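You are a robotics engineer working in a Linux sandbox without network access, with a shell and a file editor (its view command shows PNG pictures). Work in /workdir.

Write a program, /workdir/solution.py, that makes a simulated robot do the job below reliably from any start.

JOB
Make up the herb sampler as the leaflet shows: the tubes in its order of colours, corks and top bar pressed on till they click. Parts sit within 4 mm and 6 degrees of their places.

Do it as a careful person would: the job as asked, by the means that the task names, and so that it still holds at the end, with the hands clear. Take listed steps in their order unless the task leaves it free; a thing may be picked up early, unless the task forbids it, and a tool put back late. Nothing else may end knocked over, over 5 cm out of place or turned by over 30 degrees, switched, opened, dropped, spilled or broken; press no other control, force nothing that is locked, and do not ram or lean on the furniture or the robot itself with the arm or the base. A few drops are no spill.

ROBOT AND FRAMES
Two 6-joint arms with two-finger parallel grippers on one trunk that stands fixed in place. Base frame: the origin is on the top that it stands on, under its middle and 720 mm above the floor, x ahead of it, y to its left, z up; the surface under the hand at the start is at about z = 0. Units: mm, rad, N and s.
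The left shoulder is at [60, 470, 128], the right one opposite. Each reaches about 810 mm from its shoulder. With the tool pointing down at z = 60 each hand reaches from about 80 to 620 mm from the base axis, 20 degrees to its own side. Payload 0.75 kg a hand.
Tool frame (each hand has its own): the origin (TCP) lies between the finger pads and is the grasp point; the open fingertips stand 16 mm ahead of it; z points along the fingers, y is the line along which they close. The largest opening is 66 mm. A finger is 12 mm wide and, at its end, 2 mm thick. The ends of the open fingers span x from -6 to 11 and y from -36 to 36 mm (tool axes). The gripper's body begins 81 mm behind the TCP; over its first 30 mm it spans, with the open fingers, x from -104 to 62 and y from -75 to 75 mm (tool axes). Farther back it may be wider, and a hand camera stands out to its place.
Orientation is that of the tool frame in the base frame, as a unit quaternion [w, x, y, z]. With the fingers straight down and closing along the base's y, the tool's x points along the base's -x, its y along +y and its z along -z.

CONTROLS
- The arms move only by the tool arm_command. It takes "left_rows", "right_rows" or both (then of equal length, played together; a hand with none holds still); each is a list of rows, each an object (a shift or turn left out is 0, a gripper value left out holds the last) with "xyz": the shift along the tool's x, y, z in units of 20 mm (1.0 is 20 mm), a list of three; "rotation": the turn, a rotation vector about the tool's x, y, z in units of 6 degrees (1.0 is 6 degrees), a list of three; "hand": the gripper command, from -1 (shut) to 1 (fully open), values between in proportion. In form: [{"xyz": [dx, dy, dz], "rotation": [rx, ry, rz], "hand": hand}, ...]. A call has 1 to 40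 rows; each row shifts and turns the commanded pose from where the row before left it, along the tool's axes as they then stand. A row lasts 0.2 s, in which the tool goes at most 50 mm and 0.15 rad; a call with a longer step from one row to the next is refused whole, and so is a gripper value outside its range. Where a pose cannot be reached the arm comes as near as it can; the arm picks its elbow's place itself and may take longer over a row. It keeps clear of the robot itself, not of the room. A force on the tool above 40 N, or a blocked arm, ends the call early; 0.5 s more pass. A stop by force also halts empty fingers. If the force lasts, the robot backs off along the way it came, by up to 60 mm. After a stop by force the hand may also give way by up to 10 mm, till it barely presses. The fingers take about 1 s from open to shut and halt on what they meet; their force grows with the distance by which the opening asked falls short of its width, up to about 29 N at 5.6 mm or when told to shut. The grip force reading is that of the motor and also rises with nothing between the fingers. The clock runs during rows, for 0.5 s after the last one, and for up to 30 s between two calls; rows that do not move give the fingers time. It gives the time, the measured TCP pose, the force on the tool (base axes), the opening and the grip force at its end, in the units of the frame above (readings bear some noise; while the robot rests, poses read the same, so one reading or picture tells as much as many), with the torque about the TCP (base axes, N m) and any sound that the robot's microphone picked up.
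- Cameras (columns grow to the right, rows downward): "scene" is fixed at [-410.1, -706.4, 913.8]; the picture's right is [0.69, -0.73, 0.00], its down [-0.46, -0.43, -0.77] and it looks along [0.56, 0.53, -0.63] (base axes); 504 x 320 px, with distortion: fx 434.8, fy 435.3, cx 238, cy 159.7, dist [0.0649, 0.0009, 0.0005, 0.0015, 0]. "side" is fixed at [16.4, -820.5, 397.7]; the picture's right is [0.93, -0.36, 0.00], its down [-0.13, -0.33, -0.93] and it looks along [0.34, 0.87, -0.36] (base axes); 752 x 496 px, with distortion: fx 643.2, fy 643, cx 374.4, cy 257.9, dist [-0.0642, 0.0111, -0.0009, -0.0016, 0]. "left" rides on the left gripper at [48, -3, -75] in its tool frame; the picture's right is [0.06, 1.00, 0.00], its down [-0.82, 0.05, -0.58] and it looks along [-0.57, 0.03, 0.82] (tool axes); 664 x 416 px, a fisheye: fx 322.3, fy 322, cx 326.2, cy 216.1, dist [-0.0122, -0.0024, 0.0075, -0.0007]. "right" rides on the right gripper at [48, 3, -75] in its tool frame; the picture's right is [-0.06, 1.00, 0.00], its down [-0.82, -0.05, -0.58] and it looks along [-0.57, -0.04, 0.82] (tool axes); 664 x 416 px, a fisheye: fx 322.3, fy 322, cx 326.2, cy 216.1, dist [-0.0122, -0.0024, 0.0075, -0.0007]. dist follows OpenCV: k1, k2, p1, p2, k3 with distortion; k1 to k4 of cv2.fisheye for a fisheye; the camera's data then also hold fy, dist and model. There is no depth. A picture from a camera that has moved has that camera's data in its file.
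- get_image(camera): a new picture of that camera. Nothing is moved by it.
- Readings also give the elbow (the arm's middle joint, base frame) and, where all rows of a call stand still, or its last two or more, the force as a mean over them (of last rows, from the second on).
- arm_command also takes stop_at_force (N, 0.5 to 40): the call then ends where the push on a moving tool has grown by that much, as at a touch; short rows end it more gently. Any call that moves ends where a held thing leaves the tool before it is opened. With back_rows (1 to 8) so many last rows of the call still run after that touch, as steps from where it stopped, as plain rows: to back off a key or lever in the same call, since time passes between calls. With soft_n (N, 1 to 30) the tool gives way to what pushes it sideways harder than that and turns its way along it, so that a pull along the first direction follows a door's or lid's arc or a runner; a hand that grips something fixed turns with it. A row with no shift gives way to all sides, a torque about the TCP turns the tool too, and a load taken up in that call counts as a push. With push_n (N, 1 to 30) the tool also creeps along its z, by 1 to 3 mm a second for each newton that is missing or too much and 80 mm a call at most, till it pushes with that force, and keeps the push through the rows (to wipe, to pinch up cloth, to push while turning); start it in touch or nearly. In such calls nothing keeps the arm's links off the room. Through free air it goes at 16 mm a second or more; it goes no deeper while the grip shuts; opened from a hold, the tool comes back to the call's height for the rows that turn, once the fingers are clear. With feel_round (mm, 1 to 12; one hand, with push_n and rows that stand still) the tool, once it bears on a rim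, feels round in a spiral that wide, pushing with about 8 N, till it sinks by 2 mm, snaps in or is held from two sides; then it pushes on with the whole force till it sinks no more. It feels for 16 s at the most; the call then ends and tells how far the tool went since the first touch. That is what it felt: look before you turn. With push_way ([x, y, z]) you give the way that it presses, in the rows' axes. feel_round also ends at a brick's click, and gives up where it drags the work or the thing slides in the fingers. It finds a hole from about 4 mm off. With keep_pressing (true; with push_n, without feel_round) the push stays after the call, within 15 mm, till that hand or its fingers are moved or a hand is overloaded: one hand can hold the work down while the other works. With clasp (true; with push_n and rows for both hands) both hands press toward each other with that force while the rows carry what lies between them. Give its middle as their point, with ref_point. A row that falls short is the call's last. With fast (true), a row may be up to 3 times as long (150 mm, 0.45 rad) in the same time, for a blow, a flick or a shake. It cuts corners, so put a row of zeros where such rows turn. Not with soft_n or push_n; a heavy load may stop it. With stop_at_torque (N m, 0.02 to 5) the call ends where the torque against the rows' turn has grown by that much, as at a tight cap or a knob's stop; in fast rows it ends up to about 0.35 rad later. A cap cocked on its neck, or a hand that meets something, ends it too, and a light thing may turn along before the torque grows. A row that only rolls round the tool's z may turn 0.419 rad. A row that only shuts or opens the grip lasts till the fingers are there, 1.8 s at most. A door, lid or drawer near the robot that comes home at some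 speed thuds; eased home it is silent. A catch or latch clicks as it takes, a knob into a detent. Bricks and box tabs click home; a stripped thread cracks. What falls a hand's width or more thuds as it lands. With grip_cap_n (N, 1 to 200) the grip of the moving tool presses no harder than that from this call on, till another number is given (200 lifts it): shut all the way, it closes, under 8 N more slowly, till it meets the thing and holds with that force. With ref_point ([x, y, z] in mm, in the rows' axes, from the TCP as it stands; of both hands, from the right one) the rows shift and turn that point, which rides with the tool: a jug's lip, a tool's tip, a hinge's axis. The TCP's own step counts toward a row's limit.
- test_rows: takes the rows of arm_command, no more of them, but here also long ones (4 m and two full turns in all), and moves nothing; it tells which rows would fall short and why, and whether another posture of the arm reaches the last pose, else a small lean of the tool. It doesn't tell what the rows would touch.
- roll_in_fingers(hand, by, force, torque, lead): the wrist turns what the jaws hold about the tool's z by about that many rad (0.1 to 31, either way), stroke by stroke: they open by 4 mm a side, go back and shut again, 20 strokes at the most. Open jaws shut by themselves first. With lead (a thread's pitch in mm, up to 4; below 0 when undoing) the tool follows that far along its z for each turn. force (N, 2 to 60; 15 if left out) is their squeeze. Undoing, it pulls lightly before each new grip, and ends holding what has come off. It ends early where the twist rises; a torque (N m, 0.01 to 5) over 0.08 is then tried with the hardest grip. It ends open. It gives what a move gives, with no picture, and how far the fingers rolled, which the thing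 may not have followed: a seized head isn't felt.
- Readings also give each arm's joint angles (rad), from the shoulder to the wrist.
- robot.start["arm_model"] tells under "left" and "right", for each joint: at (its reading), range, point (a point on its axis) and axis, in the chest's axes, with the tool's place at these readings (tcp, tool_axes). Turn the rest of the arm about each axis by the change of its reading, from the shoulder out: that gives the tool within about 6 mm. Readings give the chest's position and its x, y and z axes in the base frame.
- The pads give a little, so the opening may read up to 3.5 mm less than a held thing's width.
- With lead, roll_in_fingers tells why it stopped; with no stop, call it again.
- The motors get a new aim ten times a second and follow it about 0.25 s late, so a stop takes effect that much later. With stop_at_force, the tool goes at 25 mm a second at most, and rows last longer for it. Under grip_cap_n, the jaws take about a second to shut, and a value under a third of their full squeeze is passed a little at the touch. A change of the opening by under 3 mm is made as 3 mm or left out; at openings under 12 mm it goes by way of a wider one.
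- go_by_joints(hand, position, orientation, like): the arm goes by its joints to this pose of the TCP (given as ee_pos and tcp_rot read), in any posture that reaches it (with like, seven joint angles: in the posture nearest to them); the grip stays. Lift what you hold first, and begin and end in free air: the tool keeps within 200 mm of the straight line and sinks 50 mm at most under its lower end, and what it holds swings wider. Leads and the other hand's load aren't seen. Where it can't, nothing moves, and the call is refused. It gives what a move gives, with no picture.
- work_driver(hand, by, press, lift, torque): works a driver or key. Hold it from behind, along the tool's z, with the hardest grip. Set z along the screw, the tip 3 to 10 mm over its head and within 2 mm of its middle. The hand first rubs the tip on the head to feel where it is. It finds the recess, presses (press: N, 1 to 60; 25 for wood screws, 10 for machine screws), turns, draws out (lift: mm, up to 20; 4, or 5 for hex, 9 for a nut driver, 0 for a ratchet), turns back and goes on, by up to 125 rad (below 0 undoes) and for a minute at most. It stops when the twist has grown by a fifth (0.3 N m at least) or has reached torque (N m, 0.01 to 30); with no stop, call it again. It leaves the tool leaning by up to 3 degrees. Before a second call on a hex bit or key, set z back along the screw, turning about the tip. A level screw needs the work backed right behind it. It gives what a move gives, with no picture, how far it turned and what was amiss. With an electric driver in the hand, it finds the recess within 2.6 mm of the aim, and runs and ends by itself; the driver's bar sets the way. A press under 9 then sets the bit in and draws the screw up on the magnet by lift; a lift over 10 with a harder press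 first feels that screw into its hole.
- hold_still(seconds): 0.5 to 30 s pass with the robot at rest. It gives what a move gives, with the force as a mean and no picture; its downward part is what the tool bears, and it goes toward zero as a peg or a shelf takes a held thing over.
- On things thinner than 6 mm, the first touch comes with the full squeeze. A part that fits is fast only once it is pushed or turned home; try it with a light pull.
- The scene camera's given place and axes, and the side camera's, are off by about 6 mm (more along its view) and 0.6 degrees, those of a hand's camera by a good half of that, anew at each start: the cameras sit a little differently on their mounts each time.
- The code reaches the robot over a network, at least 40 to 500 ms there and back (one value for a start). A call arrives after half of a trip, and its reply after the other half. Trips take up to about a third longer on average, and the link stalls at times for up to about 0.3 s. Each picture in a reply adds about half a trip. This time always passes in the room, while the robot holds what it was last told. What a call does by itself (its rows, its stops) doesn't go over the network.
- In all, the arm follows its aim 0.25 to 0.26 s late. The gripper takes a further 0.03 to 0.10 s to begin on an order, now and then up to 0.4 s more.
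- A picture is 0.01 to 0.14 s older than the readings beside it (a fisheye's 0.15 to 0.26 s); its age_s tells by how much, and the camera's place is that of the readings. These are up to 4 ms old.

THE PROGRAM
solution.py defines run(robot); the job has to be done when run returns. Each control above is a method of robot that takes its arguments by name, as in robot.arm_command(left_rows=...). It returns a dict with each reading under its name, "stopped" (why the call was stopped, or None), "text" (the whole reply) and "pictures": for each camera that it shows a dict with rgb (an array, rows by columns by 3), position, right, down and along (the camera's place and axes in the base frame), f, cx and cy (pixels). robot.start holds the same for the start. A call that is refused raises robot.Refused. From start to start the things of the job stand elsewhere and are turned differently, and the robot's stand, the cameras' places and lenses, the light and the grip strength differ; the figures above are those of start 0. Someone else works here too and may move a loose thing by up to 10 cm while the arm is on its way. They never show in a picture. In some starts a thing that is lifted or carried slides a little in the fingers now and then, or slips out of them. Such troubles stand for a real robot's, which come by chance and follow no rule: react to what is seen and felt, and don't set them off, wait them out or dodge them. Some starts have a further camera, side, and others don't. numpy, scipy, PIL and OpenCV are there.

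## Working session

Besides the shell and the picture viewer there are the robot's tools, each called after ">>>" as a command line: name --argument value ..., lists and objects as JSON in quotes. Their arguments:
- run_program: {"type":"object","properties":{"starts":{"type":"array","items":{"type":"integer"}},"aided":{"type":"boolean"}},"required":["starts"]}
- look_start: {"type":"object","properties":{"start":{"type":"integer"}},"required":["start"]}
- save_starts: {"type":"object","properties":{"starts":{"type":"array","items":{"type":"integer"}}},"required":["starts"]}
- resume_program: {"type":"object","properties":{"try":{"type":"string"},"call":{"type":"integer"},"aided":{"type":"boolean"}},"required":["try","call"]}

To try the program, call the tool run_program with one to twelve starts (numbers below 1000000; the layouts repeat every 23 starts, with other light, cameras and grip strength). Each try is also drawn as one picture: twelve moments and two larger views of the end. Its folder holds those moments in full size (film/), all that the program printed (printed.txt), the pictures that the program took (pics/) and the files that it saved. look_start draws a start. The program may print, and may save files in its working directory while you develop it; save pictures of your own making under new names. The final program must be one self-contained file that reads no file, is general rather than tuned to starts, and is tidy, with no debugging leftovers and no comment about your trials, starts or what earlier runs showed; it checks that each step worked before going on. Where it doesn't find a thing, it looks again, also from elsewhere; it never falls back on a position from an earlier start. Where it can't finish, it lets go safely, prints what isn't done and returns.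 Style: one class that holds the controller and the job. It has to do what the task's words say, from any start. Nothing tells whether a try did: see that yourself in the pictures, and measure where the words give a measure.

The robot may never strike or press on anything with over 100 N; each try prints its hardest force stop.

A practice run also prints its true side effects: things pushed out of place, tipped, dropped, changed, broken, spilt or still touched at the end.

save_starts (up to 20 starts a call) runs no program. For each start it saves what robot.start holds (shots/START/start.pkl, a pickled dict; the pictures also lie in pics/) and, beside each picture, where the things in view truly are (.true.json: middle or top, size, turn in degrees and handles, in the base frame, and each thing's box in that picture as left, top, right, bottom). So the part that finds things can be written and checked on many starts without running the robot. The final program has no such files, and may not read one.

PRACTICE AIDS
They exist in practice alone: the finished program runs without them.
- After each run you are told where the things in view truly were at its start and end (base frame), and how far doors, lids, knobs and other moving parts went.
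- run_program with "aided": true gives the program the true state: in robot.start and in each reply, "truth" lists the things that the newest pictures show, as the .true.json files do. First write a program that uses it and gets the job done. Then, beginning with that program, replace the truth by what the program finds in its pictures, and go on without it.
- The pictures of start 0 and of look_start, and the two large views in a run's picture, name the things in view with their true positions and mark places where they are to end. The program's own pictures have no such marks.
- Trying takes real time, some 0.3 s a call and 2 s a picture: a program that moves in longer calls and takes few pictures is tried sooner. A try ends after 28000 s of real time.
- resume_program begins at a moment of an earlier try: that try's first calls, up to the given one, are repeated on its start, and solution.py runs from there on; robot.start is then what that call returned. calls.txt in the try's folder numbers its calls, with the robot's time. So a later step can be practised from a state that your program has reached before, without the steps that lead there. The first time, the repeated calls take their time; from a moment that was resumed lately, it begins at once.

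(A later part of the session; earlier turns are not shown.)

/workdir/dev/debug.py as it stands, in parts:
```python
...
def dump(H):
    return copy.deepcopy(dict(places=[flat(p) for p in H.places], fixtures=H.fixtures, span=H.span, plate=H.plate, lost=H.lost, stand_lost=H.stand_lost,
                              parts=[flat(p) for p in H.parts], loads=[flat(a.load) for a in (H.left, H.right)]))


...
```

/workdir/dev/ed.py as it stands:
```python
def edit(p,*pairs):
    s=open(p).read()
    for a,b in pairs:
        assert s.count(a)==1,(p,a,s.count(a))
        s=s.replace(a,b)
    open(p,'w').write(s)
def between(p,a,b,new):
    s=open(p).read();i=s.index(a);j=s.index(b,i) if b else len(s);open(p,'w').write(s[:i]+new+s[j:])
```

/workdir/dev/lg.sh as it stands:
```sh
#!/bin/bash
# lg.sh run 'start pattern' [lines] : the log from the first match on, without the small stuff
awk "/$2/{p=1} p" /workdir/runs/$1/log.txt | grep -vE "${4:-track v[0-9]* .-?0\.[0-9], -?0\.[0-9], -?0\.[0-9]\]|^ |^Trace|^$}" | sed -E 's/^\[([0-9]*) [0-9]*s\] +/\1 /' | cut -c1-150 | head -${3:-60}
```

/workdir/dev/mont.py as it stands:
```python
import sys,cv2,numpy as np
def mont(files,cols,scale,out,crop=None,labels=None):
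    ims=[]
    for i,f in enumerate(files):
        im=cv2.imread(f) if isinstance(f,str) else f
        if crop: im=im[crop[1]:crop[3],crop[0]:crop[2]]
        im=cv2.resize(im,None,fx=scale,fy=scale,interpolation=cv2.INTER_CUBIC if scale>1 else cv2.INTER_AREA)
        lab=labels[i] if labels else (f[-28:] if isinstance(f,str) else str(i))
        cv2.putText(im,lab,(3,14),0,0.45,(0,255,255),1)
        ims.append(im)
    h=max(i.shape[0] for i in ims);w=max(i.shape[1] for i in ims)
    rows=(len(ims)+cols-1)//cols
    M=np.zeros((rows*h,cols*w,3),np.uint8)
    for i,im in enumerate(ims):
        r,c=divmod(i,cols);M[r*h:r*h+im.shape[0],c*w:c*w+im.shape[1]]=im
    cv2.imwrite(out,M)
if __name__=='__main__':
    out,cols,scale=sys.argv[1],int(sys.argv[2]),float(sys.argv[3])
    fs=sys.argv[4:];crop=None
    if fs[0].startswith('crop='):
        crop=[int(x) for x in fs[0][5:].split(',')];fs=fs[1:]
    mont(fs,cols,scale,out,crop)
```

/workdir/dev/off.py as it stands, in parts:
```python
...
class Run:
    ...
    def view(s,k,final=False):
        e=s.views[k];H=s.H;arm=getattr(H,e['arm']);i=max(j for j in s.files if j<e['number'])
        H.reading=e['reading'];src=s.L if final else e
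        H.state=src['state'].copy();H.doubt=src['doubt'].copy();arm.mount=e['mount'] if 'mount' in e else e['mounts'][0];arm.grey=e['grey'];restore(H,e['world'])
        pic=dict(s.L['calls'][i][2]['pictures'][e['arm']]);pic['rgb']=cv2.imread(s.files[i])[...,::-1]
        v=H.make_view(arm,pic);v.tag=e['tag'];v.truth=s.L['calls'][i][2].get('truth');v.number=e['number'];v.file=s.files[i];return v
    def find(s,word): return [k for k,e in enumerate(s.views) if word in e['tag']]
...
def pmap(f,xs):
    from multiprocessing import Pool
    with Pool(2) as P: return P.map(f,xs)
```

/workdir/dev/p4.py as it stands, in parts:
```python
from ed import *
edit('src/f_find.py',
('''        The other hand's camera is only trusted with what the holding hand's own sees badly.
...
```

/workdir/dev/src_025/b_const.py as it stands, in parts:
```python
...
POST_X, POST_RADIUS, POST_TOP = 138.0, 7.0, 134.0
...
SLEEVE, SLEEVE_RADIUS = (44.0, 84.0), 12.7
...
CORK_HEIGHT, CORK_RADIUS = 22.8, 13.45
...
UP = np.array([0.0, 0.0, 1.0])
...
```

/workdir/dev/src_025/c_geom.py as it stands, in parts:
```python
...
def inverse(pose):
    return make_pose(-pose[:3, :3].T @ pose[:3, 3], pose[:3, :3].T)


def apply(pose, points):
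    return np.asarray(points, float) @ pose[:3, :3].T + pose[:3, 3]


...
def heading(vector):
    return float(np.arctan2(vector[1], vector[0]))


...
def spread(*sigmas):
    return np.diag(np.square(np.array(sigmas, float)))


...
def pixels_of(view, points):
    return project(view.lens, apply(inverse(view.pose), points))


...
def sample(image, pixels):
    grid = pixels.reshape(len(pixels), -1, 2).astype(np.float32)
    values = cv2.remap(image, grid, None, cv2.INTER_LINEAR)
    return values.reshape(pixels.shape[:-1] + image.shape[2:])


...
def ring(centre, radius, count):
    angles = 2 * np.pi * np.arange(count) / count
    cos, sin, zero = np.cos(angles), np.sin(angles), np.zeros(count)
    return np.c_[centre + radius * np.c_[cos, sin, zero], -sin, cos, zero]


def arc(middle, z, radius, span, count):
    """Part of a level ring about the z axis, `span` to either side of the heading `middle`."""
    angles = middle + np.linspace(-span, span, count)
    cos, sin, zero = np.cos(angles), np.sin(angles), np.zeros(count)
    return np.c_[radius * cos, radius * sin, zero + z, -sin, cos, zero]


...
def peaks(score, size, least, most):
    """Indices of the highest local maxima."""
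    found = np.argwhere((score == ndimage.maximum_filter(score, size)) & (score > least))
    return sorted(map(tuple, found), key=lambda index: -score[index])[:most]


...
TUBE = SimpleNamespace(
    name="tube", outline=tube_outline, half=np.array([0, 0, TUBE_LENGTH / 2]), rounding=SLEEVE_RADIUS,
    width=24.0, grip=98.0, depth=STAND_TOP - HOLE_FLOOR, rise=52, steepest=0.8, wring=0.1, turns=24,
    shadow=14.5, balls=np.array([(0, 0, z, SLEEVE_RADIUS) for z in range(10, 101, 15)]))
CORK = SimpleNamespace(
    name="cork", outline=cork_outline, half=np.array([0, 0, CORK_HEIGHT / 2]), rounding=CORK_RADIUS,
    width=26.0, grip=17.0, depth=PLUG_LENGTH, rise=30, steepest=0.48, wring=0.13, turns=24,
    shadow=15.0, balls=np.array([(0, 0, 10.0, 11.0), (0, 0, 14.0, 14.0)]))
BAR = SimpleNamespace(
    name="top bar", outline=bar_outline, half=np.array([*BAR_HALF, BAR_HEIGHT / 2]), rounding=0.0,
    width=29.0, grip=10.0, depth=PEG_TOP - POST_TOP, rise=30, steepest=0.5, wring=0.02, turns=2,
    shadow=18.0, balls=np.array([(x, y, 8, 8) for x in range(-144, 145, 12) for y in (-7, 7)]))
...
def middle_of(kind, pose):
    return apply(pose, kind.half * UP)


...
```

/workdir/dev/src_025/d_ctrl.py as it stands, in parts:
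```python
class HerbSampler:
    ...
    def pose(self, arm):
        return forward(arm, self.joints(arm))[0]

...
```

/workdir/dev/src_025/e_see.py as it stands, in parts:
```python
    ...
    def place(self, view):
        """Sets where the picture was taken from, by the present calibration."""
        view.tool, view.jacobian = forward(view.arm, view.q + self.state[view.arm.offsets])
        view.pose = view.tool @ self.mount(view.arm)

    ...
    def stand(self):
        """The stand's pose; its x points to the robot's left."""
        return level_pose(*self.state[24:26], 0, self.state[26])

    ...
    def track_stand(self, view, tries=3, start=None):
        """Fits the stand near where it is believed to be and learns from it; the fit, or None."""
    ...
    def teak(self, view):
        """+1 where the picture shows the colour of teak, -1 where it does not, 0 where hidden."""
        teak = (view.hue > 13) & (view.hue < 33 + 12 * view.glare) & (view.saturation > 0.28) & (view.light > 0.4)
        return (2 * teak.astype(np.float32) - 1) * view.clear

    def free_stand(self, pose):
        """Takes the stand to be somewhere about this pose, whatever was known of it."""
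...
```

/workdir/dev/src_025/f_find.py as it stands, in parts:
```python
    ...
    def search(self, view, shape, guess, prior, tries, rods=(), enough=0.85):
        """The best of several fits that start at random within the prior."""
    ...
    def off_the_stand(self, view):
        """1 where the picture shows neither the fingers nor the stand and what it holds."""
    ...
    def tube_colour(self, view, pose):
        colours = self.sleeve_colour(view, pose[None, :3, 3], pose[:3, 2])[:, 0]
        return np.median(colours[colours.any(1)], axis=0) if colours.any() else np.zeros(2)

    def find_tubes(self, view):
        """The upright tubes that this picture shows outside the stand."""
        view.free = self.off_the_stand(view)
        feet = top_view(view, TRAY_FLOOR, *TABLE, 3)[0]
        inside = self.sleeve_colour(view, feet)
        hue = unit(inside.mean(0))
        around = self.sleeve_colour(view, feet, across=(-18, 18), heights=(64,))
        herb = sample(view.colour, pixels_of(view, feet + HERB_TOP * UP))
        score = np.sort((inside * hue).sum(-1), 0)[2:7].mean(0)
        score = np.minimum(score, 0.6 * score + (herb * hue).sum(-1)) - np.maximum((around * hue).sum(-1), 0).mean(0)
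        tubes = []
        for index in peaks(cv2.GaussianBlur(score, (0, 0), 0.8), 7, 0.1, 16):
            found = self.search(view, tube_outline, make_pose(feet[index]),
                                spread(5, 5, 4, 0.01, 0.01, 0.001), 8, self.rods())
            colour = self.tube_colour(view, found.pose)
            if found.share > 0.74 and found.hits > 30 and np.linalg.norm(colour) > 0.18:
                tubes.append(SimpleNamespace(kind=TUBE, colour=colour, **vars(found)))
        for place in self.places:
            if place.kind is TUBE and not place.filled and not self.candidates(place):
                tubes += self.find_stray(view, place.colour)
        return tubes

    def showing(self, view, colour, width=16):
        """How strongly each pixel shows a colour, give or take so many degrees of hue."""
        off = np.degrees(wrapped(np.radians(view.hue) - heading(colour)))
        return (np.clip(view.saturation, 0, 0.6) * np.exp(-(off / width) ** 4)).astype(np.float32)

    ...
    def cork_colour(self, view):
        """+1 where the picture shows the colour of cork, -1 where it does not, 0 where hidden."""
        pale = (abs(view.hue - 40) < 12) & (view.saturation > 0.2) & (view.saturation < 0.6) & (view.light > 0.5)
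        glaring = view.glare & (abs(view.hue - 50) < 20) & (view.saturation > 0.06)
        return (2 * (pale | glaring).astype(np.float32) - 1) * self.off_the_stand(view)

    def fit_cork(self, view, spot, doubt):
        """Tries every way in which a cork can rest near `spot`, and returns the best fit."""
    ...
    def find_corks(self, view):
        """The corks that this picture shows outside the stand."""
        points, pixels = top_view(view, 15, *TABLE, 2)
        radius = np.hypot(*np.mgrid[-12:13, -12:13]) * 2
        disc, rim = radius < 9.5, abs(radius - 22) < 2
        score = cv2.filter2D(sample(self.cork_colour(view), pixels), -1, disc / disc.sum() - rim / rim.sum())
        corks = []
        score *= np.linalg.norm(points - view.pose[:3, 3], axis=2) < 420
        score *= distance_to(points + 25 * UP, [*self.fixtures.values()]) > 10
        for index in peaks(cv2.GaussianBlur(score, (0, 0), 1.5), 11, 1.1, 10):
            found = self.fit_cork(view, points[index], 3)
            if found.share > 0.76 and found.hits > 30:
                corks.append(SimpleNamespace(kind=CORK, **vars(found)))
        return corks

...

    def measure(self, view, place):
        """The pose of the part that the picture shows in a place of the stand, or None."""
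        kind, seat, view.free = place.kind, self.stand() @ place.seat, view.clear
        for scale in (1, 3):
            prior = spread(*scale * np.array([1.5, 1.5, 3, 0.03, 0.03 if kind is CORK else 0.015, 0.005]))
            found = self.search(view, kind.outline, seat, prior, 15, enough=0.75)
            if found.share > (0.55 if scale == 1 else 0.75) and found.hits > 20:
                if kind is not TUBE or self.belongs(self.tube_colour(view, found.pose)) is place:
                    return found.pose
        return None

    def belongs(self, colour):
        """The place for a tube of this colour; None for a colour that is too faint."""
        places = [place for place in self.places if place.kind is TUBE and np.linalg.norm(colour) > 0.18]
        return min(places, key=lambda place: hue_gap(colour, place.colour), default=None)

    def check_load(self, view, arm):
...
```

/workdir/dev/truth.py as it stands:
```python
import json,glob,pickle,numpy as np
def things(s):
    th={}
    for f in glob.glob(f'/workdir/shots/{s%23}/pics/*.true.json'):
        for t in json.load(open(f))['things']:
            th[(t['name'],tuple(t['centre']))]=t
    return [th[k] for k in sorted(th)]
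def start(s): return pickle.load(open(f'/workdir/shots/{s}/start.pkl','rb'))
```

View /tmp/a.png

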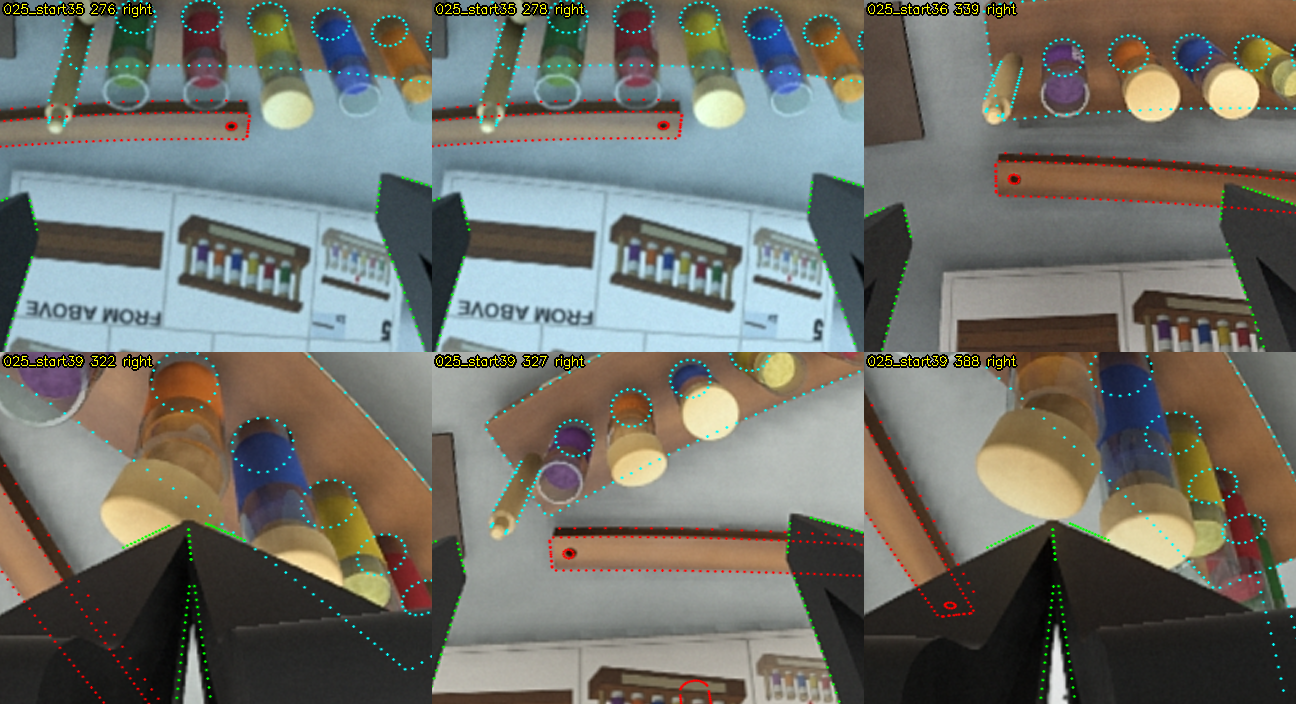

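```bash
cd /workdir/dev; ./lg.sh 025_start33 '^\[113 ' 14; echo; ./lg.sh 025_start34 '^\[54 ' 28 'track|recover|opening'; echo; ./lg.sh 025_start38 '^\[5[5-9] ' 14;  echo; ./lg.sh 025_start40 '^\[389 ' 400 'track|recover|opening|ease|pressed|-> \[\]' | tail -50
```

```text
113 DROP tube [234.4, 388.1, 189.4]
115 TROUBLE in carry L [24] 52 0.80 : the tube has slipped out of the fingers
115 > recover 
117 > put tube 1
120 find_tubes v120 -> [tube([298.8, 259.0, 55.4] t1) tube([297.2, 318.9, 59.6] t0) tube([357.7, 318.9, 59.8] t0)]
123 find_tubes v123 -> [tube([296.6, 317.8, 59.0] t0) tube([358.3, 316.0, 56.3] t0) tube([545.8, -28.4, 55.5] t0) tube([197.2, 321.9, 13.5] t89)]
123 TROUBLE in put tube 1 : no tube is to be had
123 > recover 
125 > put tube 1
128 find_tubes v128 -> [tube([296.2, 261.4, 61.3] t0) tube([357.0, 319.5, 61.2] t0)]
131 find_tubes v131 -> [tube([298.1, 259.7, 56.2] t0) tube([296.8, 319.3, 59.8] t0) tube([357.1, 319.2, 60.1] t0)]
134 find_tubes v134 -> [tube([356.3, 321.2, 59.1] t0)]
137 find_tubes v137 -> [tube([296.6, 317.6, 59.3] t0) tube([358.4, 315.5, 56.4] t0) tube([544.9, -27.5, 55.7] t0) tube([197.1, 321.1, 12.3] t89)]
137 TROUBLE in put tube 1 : no tube is to be had

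54 DROP tube [331.8, 272.5, 241.4]
55 SOUND heard: thud
56 TROUBLE in carry L [24] 52 0.80 : the tube has slipped out of the fingers
58 > put tube 1
61 find_tubes v61 -> [tube([296.7, 344.9, 58.3] t0) tube([357.2, 344.5, 59.3] t0)]
64 find_tubes v64 -> [tube([356.5, 344.7, 59.8] t0) tube([295.8, 462.0, 58.5] t0) tube([295.7, 402.6, 60.8] t0) tube([356.0, 403.0, 60.6] t0) tube([39
64 > take tube([398.5, 268.5, 12.9] t90) plan(L [0, 10, 0] c7)
67 locate v67 tube([399.0, 269.4, 12.8] t89) -> True
70 > set_down L [24]
70 TROUBLE in carry L [24] 36.00 0.95 : the tube cannot be brought to its place
72 > put tube 1
72 TROUBLE in carry L [24] 52 0.80 : the tube cannot be brought to its place
72 > put_aside L
72 > set_down L [24]
73 carry L [24] 36.00 0.95 -> 0
75 load v75 L True [0.4, -0.3, 1.1][-0.0, -1.0, -0.2]
81 > take tube([399.0, 269.4, 12.8] t89) plan(L [-1, 10, 0] c8)
84 locate v84 tube([399.4, 269.3, 12.8] t89) -> True
87 > set_down L [24]
87 TROUBLE in carry L [24] 36.00 0.95 : the tube cannot be brought to its place
89 > put tube 1
89 TROUBLE in carry L [24] 52 0.80 : the tube cannot be brought to its place
89 > put_aside L
89 > set_down L [24]
90 carry L [24] 36.00 0.95 -> 0
92 load v92 L True [0.3, 0.2, 2.0][0.0, -1.9, 0.2]
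98 > take tube([399.4, 269.3, 12.8] t89) plan(L [-2, 0, 0] c13)
101 locate v101 tube([399.9, 263.3, 12.7] t88) -> True

57 locate v57 tube([407.3, 294.7, 58.8] t0) -> True
59 opening 0 23.8 32.0
61 STOPPED arm_command stopped in row 6 (left hand): the held thing left the tool; the commanded pose is now the measured one
61 TROUBLE in carry L [24] 52 0.80 : the tube has slipped out of the fingers
61 > recover 
63 > put tube 3
66 find_tubes v66 -> [tube([407.0, 296.9, 59.3] t0) tube([348.3, 278.7, 61.7] t0) tube([316.3, 392.6, 58.6] t0) tube([332.5, 336.3, 58.3] t0) tube([39
66 > take tube([408.0, 298.2, 55.6] t0) plan(L [-41, 10, 0] c1)
69 locate v69 tube([407.2, 295.1, 58.8] t0) -> True
71 opening 0 23.9 32.2
73 carry L [24] 52 0.80 -> 14
73 > insert L [21.0, 0.0, 10.0]
75 load v75 L True [0.1, -0.1, -1.8][-0.0, 0.0, 0.0]
78 load v78 L True [-0.1, 0.1, -0.9][-0.1, -0.3, 0.0]

563 > put_aside R
563 > set_down R [1296]
564 carry R [1296] 36.00 0.95 -> 588
566 load v566 R True [-0.4, 0.1, -0.1][-0.2, 1.8, -0.2]
573 > take cork([215.0, -90.0, 13.8] t92) plan(R [45, 50, 0] c27)
576 locate v576 cork([213.1, -86.7, 12.7] t94) -> True
579 locate v579 cork([215.7, -85.6, 13.1] t94) -> True
582 > set_down R [24]
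583 carry R [24] 36.00 0.95 -> 6
585 load v585 R True [-0.1, -0.3, -0.3][-0.1, 0.6, -0.1]
591 > take cork([215.0, -150.0, 11.4] t0) plan(L [-91, 26, 0] c10)
595 locate v595 cork([211.0, -150.7, 9.8] t0) -> True
600 carry L [24] 30 0.48 -> 12
600 > insert L [105.0, 0.0, 109.0]
602 load v602 L True [0.4, 0.0, -1.1][0.2, 0.5, -0.1]
605 load v605 L True [0.2, -0.1, -0.1][0.3, 0.7, -0.1]
611 > inspect cork 1
613 measure v613 cork 1 None
616 measure v616 cork 1 None
619 measure v619 cork 1 None
622 measure v622 cork 1 None
625 measure v625 cork 1 None
625 TROUBLE in put cork 1 : cork 1 is not in its place
627 > put cork 1
627 > inspect cork 1
629 measure v629 cork 1 None
632 measure v632 cork 1 None
635 measure v635 cork 1 None
638 measure v638 cork 1 None
714 TROUBLE in put cork 1 : no cork is to be had
716 > put cork 1
789 TROUBLE in put cork 1 : no cork is to be had
791 > put cork 1
865 TROUBLE in put cork 1 : no cork is to be had
867 > put cork 1
941 TROUBLE in put cork 1 : no cork is to be had
943 > put cork 1
1017 TROUBLE in put cork 1 : no cork is to be had
1019 > put cork 1
1093 TROUBLE in put cork 1 : no cork is to be had
1095 > put cork 1
1169 TROUBLE in put cork 1 : no cork is to be had
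1171 > put cork 1
1245 TROUBLE in put cork 1 : no cork is to be had
1247 > put cork 1
1321 TROUBLE in put cork 1 : no cork is to be had
1323 > put cork 1
1397 TROUBLE in put cork 1 : no cork is to be had
1397 CHECKPOINT 1397 1397
1398 CHECKPOINT end 1398
```

```bash
cd /workdir/dev; ./lg.sh 025_start40 '^\[595 ' 22 'xxx'; rm -f /tmp/a.png; python3 show.py 2 1 025_start40:602,605,613,616
```

```text
595 locate v595 cork([211.0, -150.7, 9.8] t0) -> True
597 ease [1.5, -0.7, -0.2, 0.4] -> [0.2, 0.8, 0.1, -0.3]
598 opening 0 25.2 33.1
600 carry L [24] 30 0.48 -> 12
600 > insert L [105.0, 0.0, 109.0]
602 track v602 [0.0, -0.2, 0.0][0.0, -0.0, -0.1] fit(63 0.95)
602 load v602 L True [0.4, 0.0, -1.1][0.2, 0.5, -0.1]
605 track v605 [0.1, -0.1, 0.0][0.0, -0.0, -0.0] fit(67 1.00)
605 load v605 L True [0.2, -0.1, -0.1][0.3, 0.7, -0.1]
606 ease [0.1, 0.7, -3.7, 0.1] -> [-0.1, 0.6, 0.3, 0.2]
607 ease [-0.1, 0.6, -8.7, 0.2] -> [-0.2, -0.4, -1.0, -0.1]
608 ease [-0.2, -0.4, -6.0, -0.1] -> [0.8, -0.7, -0.1, -0.1]
610 opening 38.20 38.2 0.0
611 > inspect cork 1
613 track v613 [0.0, -0.1, 0.0][0.0, 0.0, 0.0] fit(106 0.99)
613 measure v613 cork 1 None
616 track v616 [-0.1, -0.1, -0.0][-0.0, -0.0, 0.0] fit(113 0.79)
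616 measure v616 cork 1 None
619 track v619 [0.3, -0.2, 0.1][0.0, -0.0, 0.0] fit(101 0.75)
619 measure v619 cork 1 None
622 track v622 None None
622 measure v622 cork 1 None
```

View /tmp/a.png

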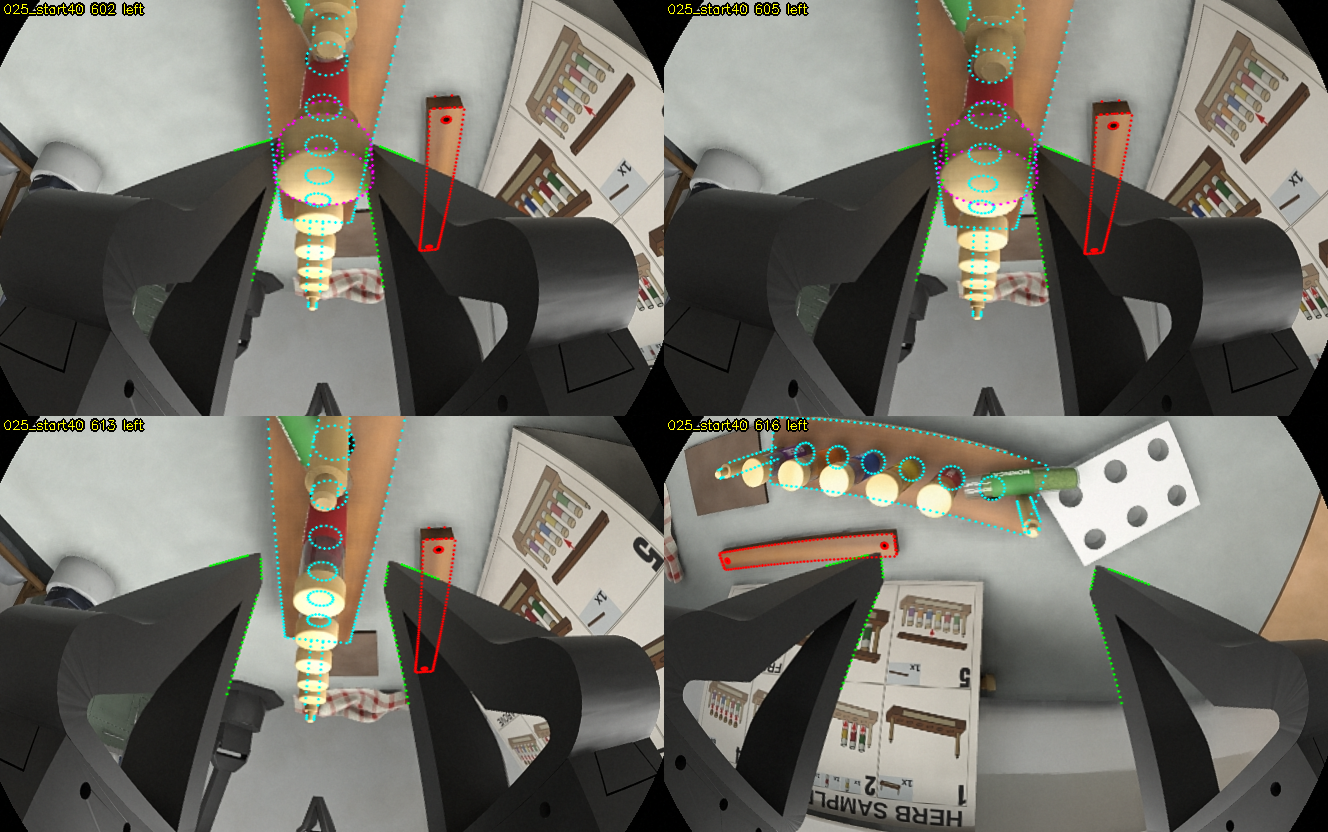

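```bash
cd /workdir/dev; ./lg.sh 025_start40 '^\[11[0-9] ' 30 'recover|find_tubes'; ./lg.sh 025_start40 'put cork 1' 36 'recover|track|opening|ease|-> \[\]'
```

```text
111 locate v111 tube([354.3, 399.1, 61.0] t0) -> True
113 ease [-1.6, 0.1, 1.0, -0.5] -> [-1.4, 0.1, 0.8, 0.4]
114 opening 0 23.7 33.4
116 DROP tube [342.8, 402.4, 149.3]
118 carry L [24] 52 0.80 -> 13
118 > insert L [105.0, 0.0, 10.0]
120 track v120 [0.1, -0.8, 0.3][0.1, 0.1, 0.0] fit(18 1.00)
120 load v120 L True [1.8, -0.2, 14.7][0.3, -0.5, -0.0]
123 track v123 [-0.1, 0.8, -0.0][0.0, -0.0, 0.0] fit(84 0.68)
123 load v123 L True [-5.5, -0.7, 3.0][0.3, -3.2, -0.1]
124 ease [6.4, 6.3, -0.1, 0.1] -> [1.0, 2.0, 0.0, 0.5]
125 ease [1.0, 2.0, 0.0, 0.5] -> [-0.8, 0.4, 0.1, -0.7]
126 ease [-0.8, 0.4, 0.1, -0.7] -> [-1.2, 0.2, 0.0, 0.0]
127 ease [-1.2, 0.2, 0.0, 0.0] -> [-0.2, -0.4, 0.0, 0.1]
128 ease [-0.2, -0.4, -9.0, 0.1] -> [0.6, -1.7, 1.5, -0.3]
129 ease [0.6, -1.7, -5.0, -0.3] -> [0.2, -1.2, -0.2, 0.0]
132 opening 36.30 36.3 0.1
133 > inspect tube 1
135 track v135 [-0.0, 0.7, 0.1][0.1, 0.0, 0.2] fit(128 0.79)
135 measure v135 tube 1 None
138 track v138 [0.0, 0.5, 0.1][0.0, 0.0, 0.1] fit(172 0.81)
138 measure v138 tube 1 None
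141 track v141 [-0.1, 0.5, -0.0][-0.0, 0.0, 0.1] fit(210 0.91)
141 measure v141 tube 1 None
144 track v144 [0.1, 0.2, 0.0][-0.0, -0.0, 0.0] fit(69 0.72)
144 measure v144 tube 1 [-1.3, 0.8, -2.3][-0.6, -1.0, 0.0]
144 CHECKPOINT 144 144
144 > put tube 6
144 > take tube([381.4, 347.7, 61.1] t0) plan(L [-6, 26, 0] c3)
147 locate v147 tube([381.4, 347.7, 61.1] t0) -> False
536 > put cork 1
536 > take cork([296.6, -359.4, 10.6] t92) plan(R [89, 10, 0] c2)
540 locate v540 cork([294.9, -358.1, 13.4] t94) -> True
543 > set_down R [24]
544 carry R [24] 36.00 0.95 -> 12
546 load v546 R True [0.1, -0.1, 1.1][0.0, 1.6, 0.1]
552 > take cork([215.0, -30.0, 13.4] t90) plan(R [45, 50, 7] c28)
555 locate v555 cork([212.8, -32.0, 13.2] t94) -> True
558 locate v558 cork([215.4, -30.7, 12.8] t94) -> True
561 > set_down R [24]
561 TROUBLE in carry R [24] 36.00 0.95 : the cork cannot be brought to its place
563 > put cork 1
563 TROUBLE in carry R [24] 30 0.48 : the cork cannot be brought to its place
563 > put_aside R
563 > set_down R [1296]
564 carry R [1296] 36.00 0.95 -> 588
566 load v566 R True [-0.4, 0.1, -0.1][-0.2, 1.8, -0.2]
573 > take cork([215.0, -90.0, 13.8] t92) plan(R [45, 50, 0] c27)
576 locate v576 cork([213.1, -86.7, 12.7] t94) -> True
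579 locate v579 cork([215.7, -85.6, 13.1] t94) -> True
582 > set_down R [24]
583 carry R [24] 36.00 0.95 -> 6
585 load v585 R True [-0.1, -0.3, -0.3][-0.1, 0.6, -0.1]
591 > take cork([215.0, -150.0, 11.4] t0) plan(L [-91, 26, 0] c10)
595 locate v595 cork([211.0, -150.7, 9.8] t0) -> True
600 carry L [24] 30 0.48 -> 12
600 > insert L [105.0, 0.0, 109.0]
602 load v602 L True [0.4, 0.0, -1.1][0.2, 0.5, -0.1]
605 load v605 L True [0.2, -0.1, -0.1][0.3, 0.7, -0.1]
611 > inspect cork 1
613 measure v613 cork 1 None
616 measure v616 cork 1 None
619 measure v619 cork 1 None
622 measure v622 cork 1 None
625 measure v625 cork 1 None
625 TROUBLE in put cork 1 : cork 1 is not in its place
```

```bash
cd /workdir/dev; cat > t64.py <<'E'
from off import *
def pale(view):
    pale = (abs(view.hue - 40) < 12) & (view.saturation > 0.2) & (view.saturation < 0.6) & (view.light > 0.5)
    glaring = view.glare & (abs(view.hue - 50) < 20) & (view.saturation > 0.06)
    return (2 * (pale | glaring).astype(np.float32) - 1)
def stats(H,v,place):
    kind,seat,v.free=place.kind,H.stand()@place.seat,v.clear
    prior = spread(*np.array([1.5, 1.5, 3, 0.03, 0.03 if kind is CORK else 0.015, 0.005]))
    f=H.search(v,kind.outline,seat,prior,15,enough=0.75);eye=apply(inverse(f.pose),v.pose[:3,3])
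    if kind is CORK: pts=np.vstack([ring((0,0,CORK_HEIGHT),9,8),ring((0,0,CORK_HEIGHT),3,3),arc(heading(eye),17,CORK_RADIUS,0.8,5)])[:,:3];m=pale(v)
    elif kind is BAR: pts=np.array([(x,y,16) for x in range(-120,121,10) for y in (-11,11)]);m=H.teak(v)
    else: pts=np.vstack([arc(heading(eye),z,SLEEVE_RADIUS,0.7,3) for z in (49,64,79)])[:,:3];m=2*np.minimum(4*H.showing(v,place.colour),1)-1
    px=pixels_of(v,apply(f.pose,pts));seen=sample(v.clear,px).ravel()>.9
    return f.hits,round(f.share,2),round(float(sample(m,px).ravel()[seen].mean()),2) if seen.any() else -2,int(seen.sum())
def job(d):
    R=Run(d);H=R.H;out=[]
    for k in R.find('inspect'):
        v=R.view(k)
        todo=[p for p in H.places if not p.done]
        if not todo or not todo[0].filled: continue
        H.track_stand(v)
        out.append((d.split('/')[-1],v.number,todo[0].name,1,*stats(H,v,todo[0])))
        for p in todo[1:3]:
            if p.kind is todo[0].kind: out.append((d.split('/')[-1],v.number,p.name,0,*stats(H,v,p)))
    return out
L=sum(pmap(job,sorted(glob.glob('/workdir/runs/02[25]_*'))),[]);pickle.dump(L,open('/tmp/meas.pkl','wb'))
for kind in ('tube','cork','top'):
  for pos in (1,0):
    A=np.array([l[4:] for l in L if l[2].startswith(kind) and l[3]==pos and l[4]>20 and l[5]>.55])
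    n=sum(l[2].startswith(kind) and l[3]==pos for l in L)
    if len(A): print(kind,pos,len(A),'of',n,*[np.percentile(A[:,j],[0,3,10,50,90,97,100]).round(2) for j in range(3)],sep='\n   ')
E
time python3 t64.py
```

```text
tube
   1
   150
   of
   154
   [41.   47.47 54.   63.5  68.   69.   71.  ]
   [0.57 0.66 0.75 0.88 0.94 0.96 0.99]
   [-0.94 -0.65 -0.24  0.92  1.    1.    1.  ]
tube
   0
   16
   of
   233
   [21.   21.   21.5  31.   44.5  46.65 48.  ]
   [0.56 0.56 0.56 0.58 0.66 0.69 0.7 ]
   [-1.   -1.   -1.   -1.    0.34  0.92  1.  ]
cork
   1
   146
   of
   170
   [28.   36.   38.5  61.   63.   65.65 68.  ]
   [0.56 0.56 0.62 0.94 0.98 0.98 1.  ]
   [-1.   -1.   -0.94  1.    1.    1.    1.  ]
cork
   0
   46
   of
   276
   [22.  23.  26.5 38.  42.  47.  47. ]
   [0.56 0.56 0.56 0.59 0.66 0.75 0.79]
   [-1.   -1.   -1.   -0.8   0.37  0.49  0.54]
top
   1
   16
   of
   16
   [78.  79.8 83.  87.  90.  91.  91. ]
   [0.89 0.9  0.91 0.96 0.98 0.99 0.99]
   [1. 1. 1. 1. 1. 1. 1.]
real	0m35.487s
user	1m1.825s
sys	0m0.443s
```

```bash
cd /workdir/dev; python3 - <<'E'
import pickle,numpy as np
L=pickle.load(open('/tmp/meas.pkl','rb'))
f=lambda l:'%s:%d %s %d %.2f %.1f/%d'%(l[0].replace('_start','_'),l[1],l[2],*l[4:])
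print('tube pos weak:',' | '.join(f(l) for l in L if l[2][:4]=='tube' and l[3] and (l[5]<.72 or l[6]<0)))
print('cork pos weak:',' | '.join(f(l) for l in L if l[2][:4]=='cork' and l[3] and (l[5]<.72 or l[6]<0.7) and l[0][-2:] not in('35','36','39','40')))
print('neg strong:',' | '.join(f(l) for l in L if not l[3] and l[5]>.55 and l[4]>20 and l[6]>0))
E
```

```text
tube pos weak: 022_14:123 tube 1 55 0.76 -0.3/9 | 022_15:141 tube 1 46 0.64 -0.7/9 | 022_16:128 tube 1 56 0.78 -0.8/9 | 022_17:148 tube 1 48 0.67 -0.6/9 | 022_18:121 tube 1 53 0.74 -0.3/9 | 022_19:130 tube 1 56 0.78 -0.3/9 | 022_20:126 tube 1 52 0.72 -0.0/9 | 022_21:127 tube 1 47 0.65 -0.3/9 | 022_22:112 tube 1 48 0.67 -0.3/9 | 022_3:126 tube 1 59 0.82 -0.1/9 | 022_6:134 tube 1 56 0.78 -0.9/9 | 022_9:110 tube 1 41 0.57 -0.5/9 | 025_31:123 tube 1 58 0.81 -0.3/9 | 025_32:121 tube 1 45 0.62 -0.3/9 | 025_34:365 tube 6 54 0.75 -0.1/9 | 025_35:226 tube 6 51 0.71 -0.9/9 | 025_36:130 tube 1 47 0.65 0.1/9 | 025_36:160 tube 6 51 0.71 0.6/9 | 025_37:115 tube 1 54 0.75 -0.2/9 | 025_38:132 tube 1 55 0.76 -0.1/9 | 025_38:158 tube 6 50 0.69 0.6/9 | 025_39:132 tube 1 52 0.72 -0.8/9 | 025_39:221 tube 6 58 0.81 -0.1/9 | 025_40:135 tube 1 36 0.50 0.3/9 | 025_40:138 tube 1 37 0.51 0.3/9 | 025_40:141 tube 1 30 0.42 -0.5/9 | 025_40:144 tube 1 34 0.47 0.8/9 | 025_41:127 tube 1 51 0.71 -0.3/9
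cork pos weak: 022_15:418 cork 2 68 0.97 -0.4/16 | 022_15:470 cork 1 58 0.91 0.6/16 | 025_30:350 cork 5 59 0.92 0.4/16 | 025_30:450 cork 3 60 0.94 0.5/16 | 025_32:314 cork 4 58 0.91 0.6/16 | 025_32:344 cork 5 63 0.98 0.6/16 | 025_38:248 cork 4 61 0.94 0.4/16 | 025_38:281 cork 5 63 0.97 0.6/16 | 025_38:330 cork 6 60 0.92 -0.2/16
neg strong: 025_30:237 tube 5 45 0.62 0.8/9 | 025_30:311 cork 5 35 0.56 0.2/16 | 025_36:341 cork 3 40 0.61 0.5/16 | 025_39:135 tube 5 23 0.66 1.0/6 | 025_39:327 cork 3 40 0.62 0.5/16 | 025_39:397 cork 3 40 0.62 0.5/16 | 025_39:419 cork 3 39 0.60 0.3/16 | 025_39:447 cork 3 37 0.57 0.5/16 | 025_39:512 cork 3 40 0.62 0.5/16
```

```bash
cd /workdir/dev; python3 - <<'E'
from ed import *
between('src/f_find.py','    def measure(self','    def belongs','''    def measure(self, view, place):
        """The pose of the part that the picture shows in a place of the stand, or None."""
        kind, seat, view.free = place.kind, self.stand() @ place.seat, view.clear
        posts = [(*apply(self.stand(), [(x, 0, 0), (x, 0, POST_TOP)]), POST_RADIUS) for x in (-POST_X, POST_X)]
        for scale, least in ((1, 0.68), (3, 0.75)):
            prior = spread(*scale * np.array([1.5, 1.5, 3, 0.03, 0.03 if kind is CORK else 0.015, 0.005]))
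            found = self.search(view, kind.outline, seat, prior, 15, posts, enough=0.75)
            if kind is CORK:
                top = pixels_of(view, apply(found.pose, ring(CORK_HEIGHT * UP, 7, 12)[:, :3]))
                found.share += 0.25 * sample(self.cork_colour(view), top).mean() - 0.12
            if found.share > least and found.hits > 20:
                if kind is not TUBE or self.belongs(self.tube_colour(view, found.pose)) is place:
                    return found.pose
        return None

''')
edit('src/f_find.py',
('.astype(np.float32) - 1) * self.off_the_stand(view)\n\n    def fit_cork','.astype(np.float32) - 1) * view.clear\n\n    def fit_cork'),
('''        score = cv2.filter2D(sample(self.cork_colour(view), pixels), -1,''','''        evidence = sample(self.cork_colour(view) * self.off_the_stand(view), pixels)
        score = cv2.filter2D(evidence, -1,'''),
('''        tubes = []
        for index in peaks(cv2''','''        score *= np.linalg.norm(feet - view.pose[:3, 3], axis=2) < 480
        tubes = []
        for index in peaks(cv2'''))
E
./build.sh none.py; cat > t65.py <<'E'
from off import *
def job(d):
    R=Run(d);H=R.H;out=[]
    for k in R.find('inspect'):
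        v=R.view(k)
        todo=[p for p in H.places if not p.done]
        if not todo or not todo[0].filled: continue
        H.track_stand(v)
        for j,p in enumerate(todo[:3]):
            if p.kind is todo[0].kind and (H.measure(v,p) is None)==(j==0): out.append('%s:%d %s %s'%(d.split('/')[-1].replace('_start','_'),v.number,p.name,'FALSE+' if j else 'miss'))
    return out
print(' | '.join(sum(pmap(job,sorted(glob.glob('/workdir/runs/02[25]_*'))),[])))
E
python3 t65.py; cat t52.py | head -60
```

```text
022_15:141 tube 1 miss | 022_15:240 cork 5 FALSE+ | 022_15:418 cork 2 miss | 022_16:128 tube 1 miss | 022_17:148 tube 1 miss | 022_18:121 tube 1 miss | 022_18:212 cork 5 FALSE+ | 022_21:127 tube 1 miss | 022_22:112 tube 1 miss | 022_9:110 tube 1 miss | 025_31:123 tube 1 miss | 025_32:121 tube 1 miss | 025_34:316 tube 5 FALSE+ | 025_34:365 tube 6 miss | 025_35:180 tube 5 FALSE+ | 025_35:226 tube 6 miss | 025_35:278 cork 2 miss | 025_35:294 cork 2 miss | 025_35:314 cork 2 miss | 025_35:328 cork 2 miss | 025_35:331 cork 2 miss | 025_35:349 cork 2 miss | 025_35:352 cork 2 miss | 025_35:369 cork 2 miss | 025_35:382 cork 2 miss | 025_35:395 cork 2 miss | 025_35:398 cork 2 miss | 025_35:415 cork 2 miss | 025_35:432 cork 2 miss | 025_35:435 cork 2 miss | 025_35:438 cork 2 miss | 025_35:459 cork 2 miss | 025_36:341 cork 6 miss | 025_36:341 cork 3 FALSE+ | 025_36:355 cork 6 miss | 025_36:364 cork 6 miss | 025_36:364 cork 3 FALSE+ | 025_36:378 cork 6 miss | 025_36:387 cork 6 miss | 025_36:387 cork 3 FALSE+ | 025_36:402 cork 6 miss | 025_36:408 cork 6 miss | 025_36:421 cork 6 miss | 025_36:424 cork 6 miss | 025_36:424 cork 3 FALSE+ | 025_36:430 cork 6 miss | 025_36:430 cork 3 FALSE+ | 025_36:444 cork 6 miss | 025_36:456 cork 6 miss | 025_36:459 cork 6 miss | 025_36:459 cork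 3 FALSE+ | 025_37:207 tube 4 miss | 025_38:330 cork 6 miss | 025_39:132 tube 1 miss | 025_39:327 cork 3 FALSE+ | 025_39:388 cork 5 miss | 025_39:394 cork 5 miss | 025_39:419 cork 3 FALSE+ | 025_39:512 cork 3 FALSE+ | 025_40:135 tube 1 miss | 025_40:138 tube 1 miss | 025_40:141 tube 1 miss | 025_40:144 tube 1 miss | 025_40:613 cork 1 miss | 025_40:616 cork 1 miss | 025_40:619 cork 1 miss | 025_40:622 cork 1 miss | 025_40:625 cork 1 miss | 025_41:127 tube 1 miss
"""the whole job without the robot, on true layouts with jitter"""
from sim import *
import time,sys
class Run2(Dry):
    out=None
    def look(s,arm): return SimpleNamespace(arm=arm)
    def track_stand(s,*a): return True
    def locate(s,v,p): return True
    def check_load(s,*a): return True
    def survey(s,*a): pass
    def settle(s,*a): pass
    def ease(s,arm,point,goal): s.move(arm,goal)
    def enter(s,arm,mouth): s.move(arm,s.over(arm,mouth,-9));return True
    def lower(s,arm,most): s.move(arm,shifted(s.pose(arm),-7*UP))
    def press(s,*a): s.clicked=True
    def anchor(s,a): s.out.append('ANCHOR')
    def measure(s,v,place): return s.stand()@place.seat
    def set_opening(s,arm,o): s.op[arm.name]=o or s.recent.kind.width
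    def belongs(s,c): return [p for p in s.places if p.colour==c][0]
    def take(s,part,plan):
        assert len(s.out)<40,s.out
        if plan.cost>25 or tilt_of(part.pose)>.5 or s.margin<8: s.out.append('%s%s%d!%d%s'%(part.kind.name[:2],plan.arm.name[0].upper(),round(np.degrees(plan.way[1])),plan.cost,'m%d'%s.margin*(s.margin<8)))
        return super().take(part,plan)
    def set_down(s,arm,poses): s.out.append('s' if tilt_of(poses[0])<.5 else 'y');super().set_down(arm,poses)
    def put_aside(s,arm): s.out.append('ASIDE');super().put_aside(arm)
    def put(s,place):
        try: super().put(place)
        except Trouble as t: s.out.append('<%s>'%t);raise
def one(seed):
    H=Run2(seed%23,seed);H.out=[];t0=time.time();H.stand_lost=False
    if seed>=100:
        rng=np.random.default_rng(seed);H.state[24:]+=rng.normal(size=3)*(8,8,.03)
    names=['moringa','roselle','lemongrass','blue','turmeric','basil'];holes=HOLES[::-1] if H.front else HOLES
    for p in H.loose(TUBE): p.colour=p.name
    H.note_block(H.loose(TUBE))
    row=[make_place(TUBE,'t',holes[k],HOLE_FLOOR,names[k]) for k in range(6)]
    H.places=[p for st in (row[:3],row[3:]) for p in sorted(st,key=lambda p:p.seat[0,3])]+[make_place(CORK,'c',x,CORK_SEAT) for x in HOLES[[2,1,0,3,4,5]]]+[make_place(BAR,'b',0,POST_TOP)]
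    try:
        for place in H.places:
            for k in range(2):
                try: H.clicked=False;H.put(place);break
                except Trouble:
                    if k: raise
        H.clear_away()
    except Trouble as e: H.out.append('FAILED')
    return '%d %.0fs '%(seed,time.time()-t0)+' '.join(H.out)[:260]
if __name__=='__main__': print('\n'.join(pmap(one,[int(a) for a in sys.argv[1:]] or range(23))))
```

```bash
cd /workdir/dev; python3 - <<'E'
from ed import *
between('src/f_find.py','    def measure(self','    def belongs','''    def measure(self, view, place):
        """The pose of the part that the picture shows in a place of the stand, or None."""
        kind, seat, view.free = place.kind, self.stand() @ place.seat, view.clear
        tip = (0.03, 0.25) if kind is CORK else (0.02, 0.08)
        for slide, tip, tries in zip((1.5, 4), tip, (15, 40)):
            found = self.search(view, kind.outline, seat, spread(slide, slide, slide + 1.5, tip, tip, 0.01), tries)
            if found.share > (0.81 if kind is CORK else 0.73) and found.hits > 28:
                if kind is not TUBE or self.belongs(self.tube_colour(view, found.pose)) is place:
                    return found.pose
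        return None

''')
edit('src/f_find.py',
('.astype(np.float32) - 1) * view.clear\n\n    def fit_cork','.astype(np.float32) - 1) * self.off_the_stand(view)\n\n    def fit_cork'),
('''        evidence = sample(self.cork_colour(view) * self.off_the_stand(view), pixels)
        score = cv2.filter2D(evidence, -1,''','''        score = cv2.filter2D(sample(self.cork_colour(view), pixels), -1,'''))
s=open('t65.py').read().replace("(H.measure(v,p) is None)==(j==0)","(H.measure(v,p) is None)==(j==0 and not (d[-2:],p.name) in (('35','cork 2'),('36','cork 6'),('40','tube 1'),('40','cork 1')))").replace("'FALSE+' if j else 'miss'","'FALSE+' if j else 'wrong'")
open('t65.py','w').write(s)
E
./build.sh none.py; python3 t65.py
```

```text
022_14:376 cork 1 FALSE+ | 022_15:141 tube 1 wrong | 022_15:271 cork 6 FALSE+ | 022_16:128 tube 1 wrong | 022_16:246 cork 5 FALSE+ | 022_16:278 cork 6 FALSE+ | 022_17:148 tube 1 wrong | 022_17:246 cork 5 FALSE+ | 022_18:121 tube 1 wrong | 022_18:212 cork 5 FALSE+ | 022_18:244 cork 6 FALSE+ | 022_20:247 cork 6 FALSE+ | 022_21:127 tube 1 wrong | 022_22:112 tube 1 wrong | 022_22:216 cork 5 FALSE+ | 022_22:369 cork 1 FALSE+ | 022_6:225 cork 5 FALSE+ | 022_6:257 cork 6 FALSE+ | 022_9:110 tube 1 wrong | 025_30:237 tube 5 FALSE+ | 025_31:123 tube 1 wrong | 025_32:121 tube 1 wrong | 025_32:314 cork 5 FALSE+ | 025_32:344 cork 6 FALSE+ | 025_34:365 tube 6 wrong | 025_34:394 cork 2 FALSE+ | 025_35:226 tube 6 wrong | 025_35:352 cork 1 FALSE+ | 025_35:459 cork 4 FALSE+ | 025_36:130 tube 1 wrong | 025_36:275 cork 5 FALSE+ | 025_36:341 cork 3 FALSE+ | 025_36:364 cork 6 wrong | 025_36:387 cork 3 FALSE+ | 025_36:408 cork 6 wrong | 025_36:430 cork 3 FALSE+ | 025_36:456 cork 2 FALSE+ | 025_37:207 tube 4 wrong | 025_37:404 cork 1 FALSE+ | 025_39:132 tube 1 wrong |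 025_39:324 cork 5 wrong | 025_39:327 cork 5 wrong | 025_39:394 cork 5 wrong | 025_39:419 cork 6 FALSE+ | 025_39:464 cork 6 FALSE+ | 025_39:509 cork 3 FALSE+ | 025_40:138 tube 1 wrong | 025_41:127 tube 1 wrong
```

```bash
cd /workdir/dev; python3 - <<'E'
from ed import *
edit('src/f_find.py',
('''            if found.share > (0.81 if kind is CORK else 0.73) and found.hits > 28:
''','''            near = np.linalg.norm(middle_of(kind, found.pose) - middle_of(kind, seat)) < 15
            if near and found.share > (0.81 if kind is CORK else 0.73) and found.hits > 28:
'''),('''        tip = (0.03, 0.25) if kind is CORK else (0.02, 0.08)
        for slide, tip, tries in zip((1.5, 4), tip, (15, 40)):
''','''        for slide, tip, tries in ((1.5, 0.025, 15), (4, 0.25 if kind is CORK else 0.08, 40)):
'''))
E
./build.sh none.py; python3 t65.py
```

```text
022_15:141 tube 1 wrong | 022_16:128 tube 1 wrong | 022_17:148 tube 1 wrong | 022_18:121 tube 1 wrong | 022_21:127 tube 1 wrong | 022_22:112 tube 1 wrong | 022_9:110 tube 1 wrong | 025_30:237 tube 5 FALSE+ | 025_31:123 tube 1 wrong | 025_32:121 tube 1 wrong | 025_34:365 tube 6 wrong | 025_35:226 tube 6 wrong | 025_35:352 cork 1 FALSE+ | 025_35:459 cork 4 FALSE+ | 025_36:130 tube 1 wrong | 025_36:341 cork 3 FALSE+ | 025_36:364 cork 6 wrong | 025_36:387 cork 3 FALSE+ | 025_36:430 cork 3 FALSE+ | 025_36:456 cork 2 FALSE+ | 025_37:207 tube 4 wrong | 025_39:132 tube 1 wrong | 025_39:324 cork 5 wrong | 025_39:327 cork 5 wrong | 025_39:394 cork 5 wrong | 025_39:419 cork 6 FALSE+ | 025_40:138 tube 1 wrong | 025_41:127 tube 1 wrong
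```

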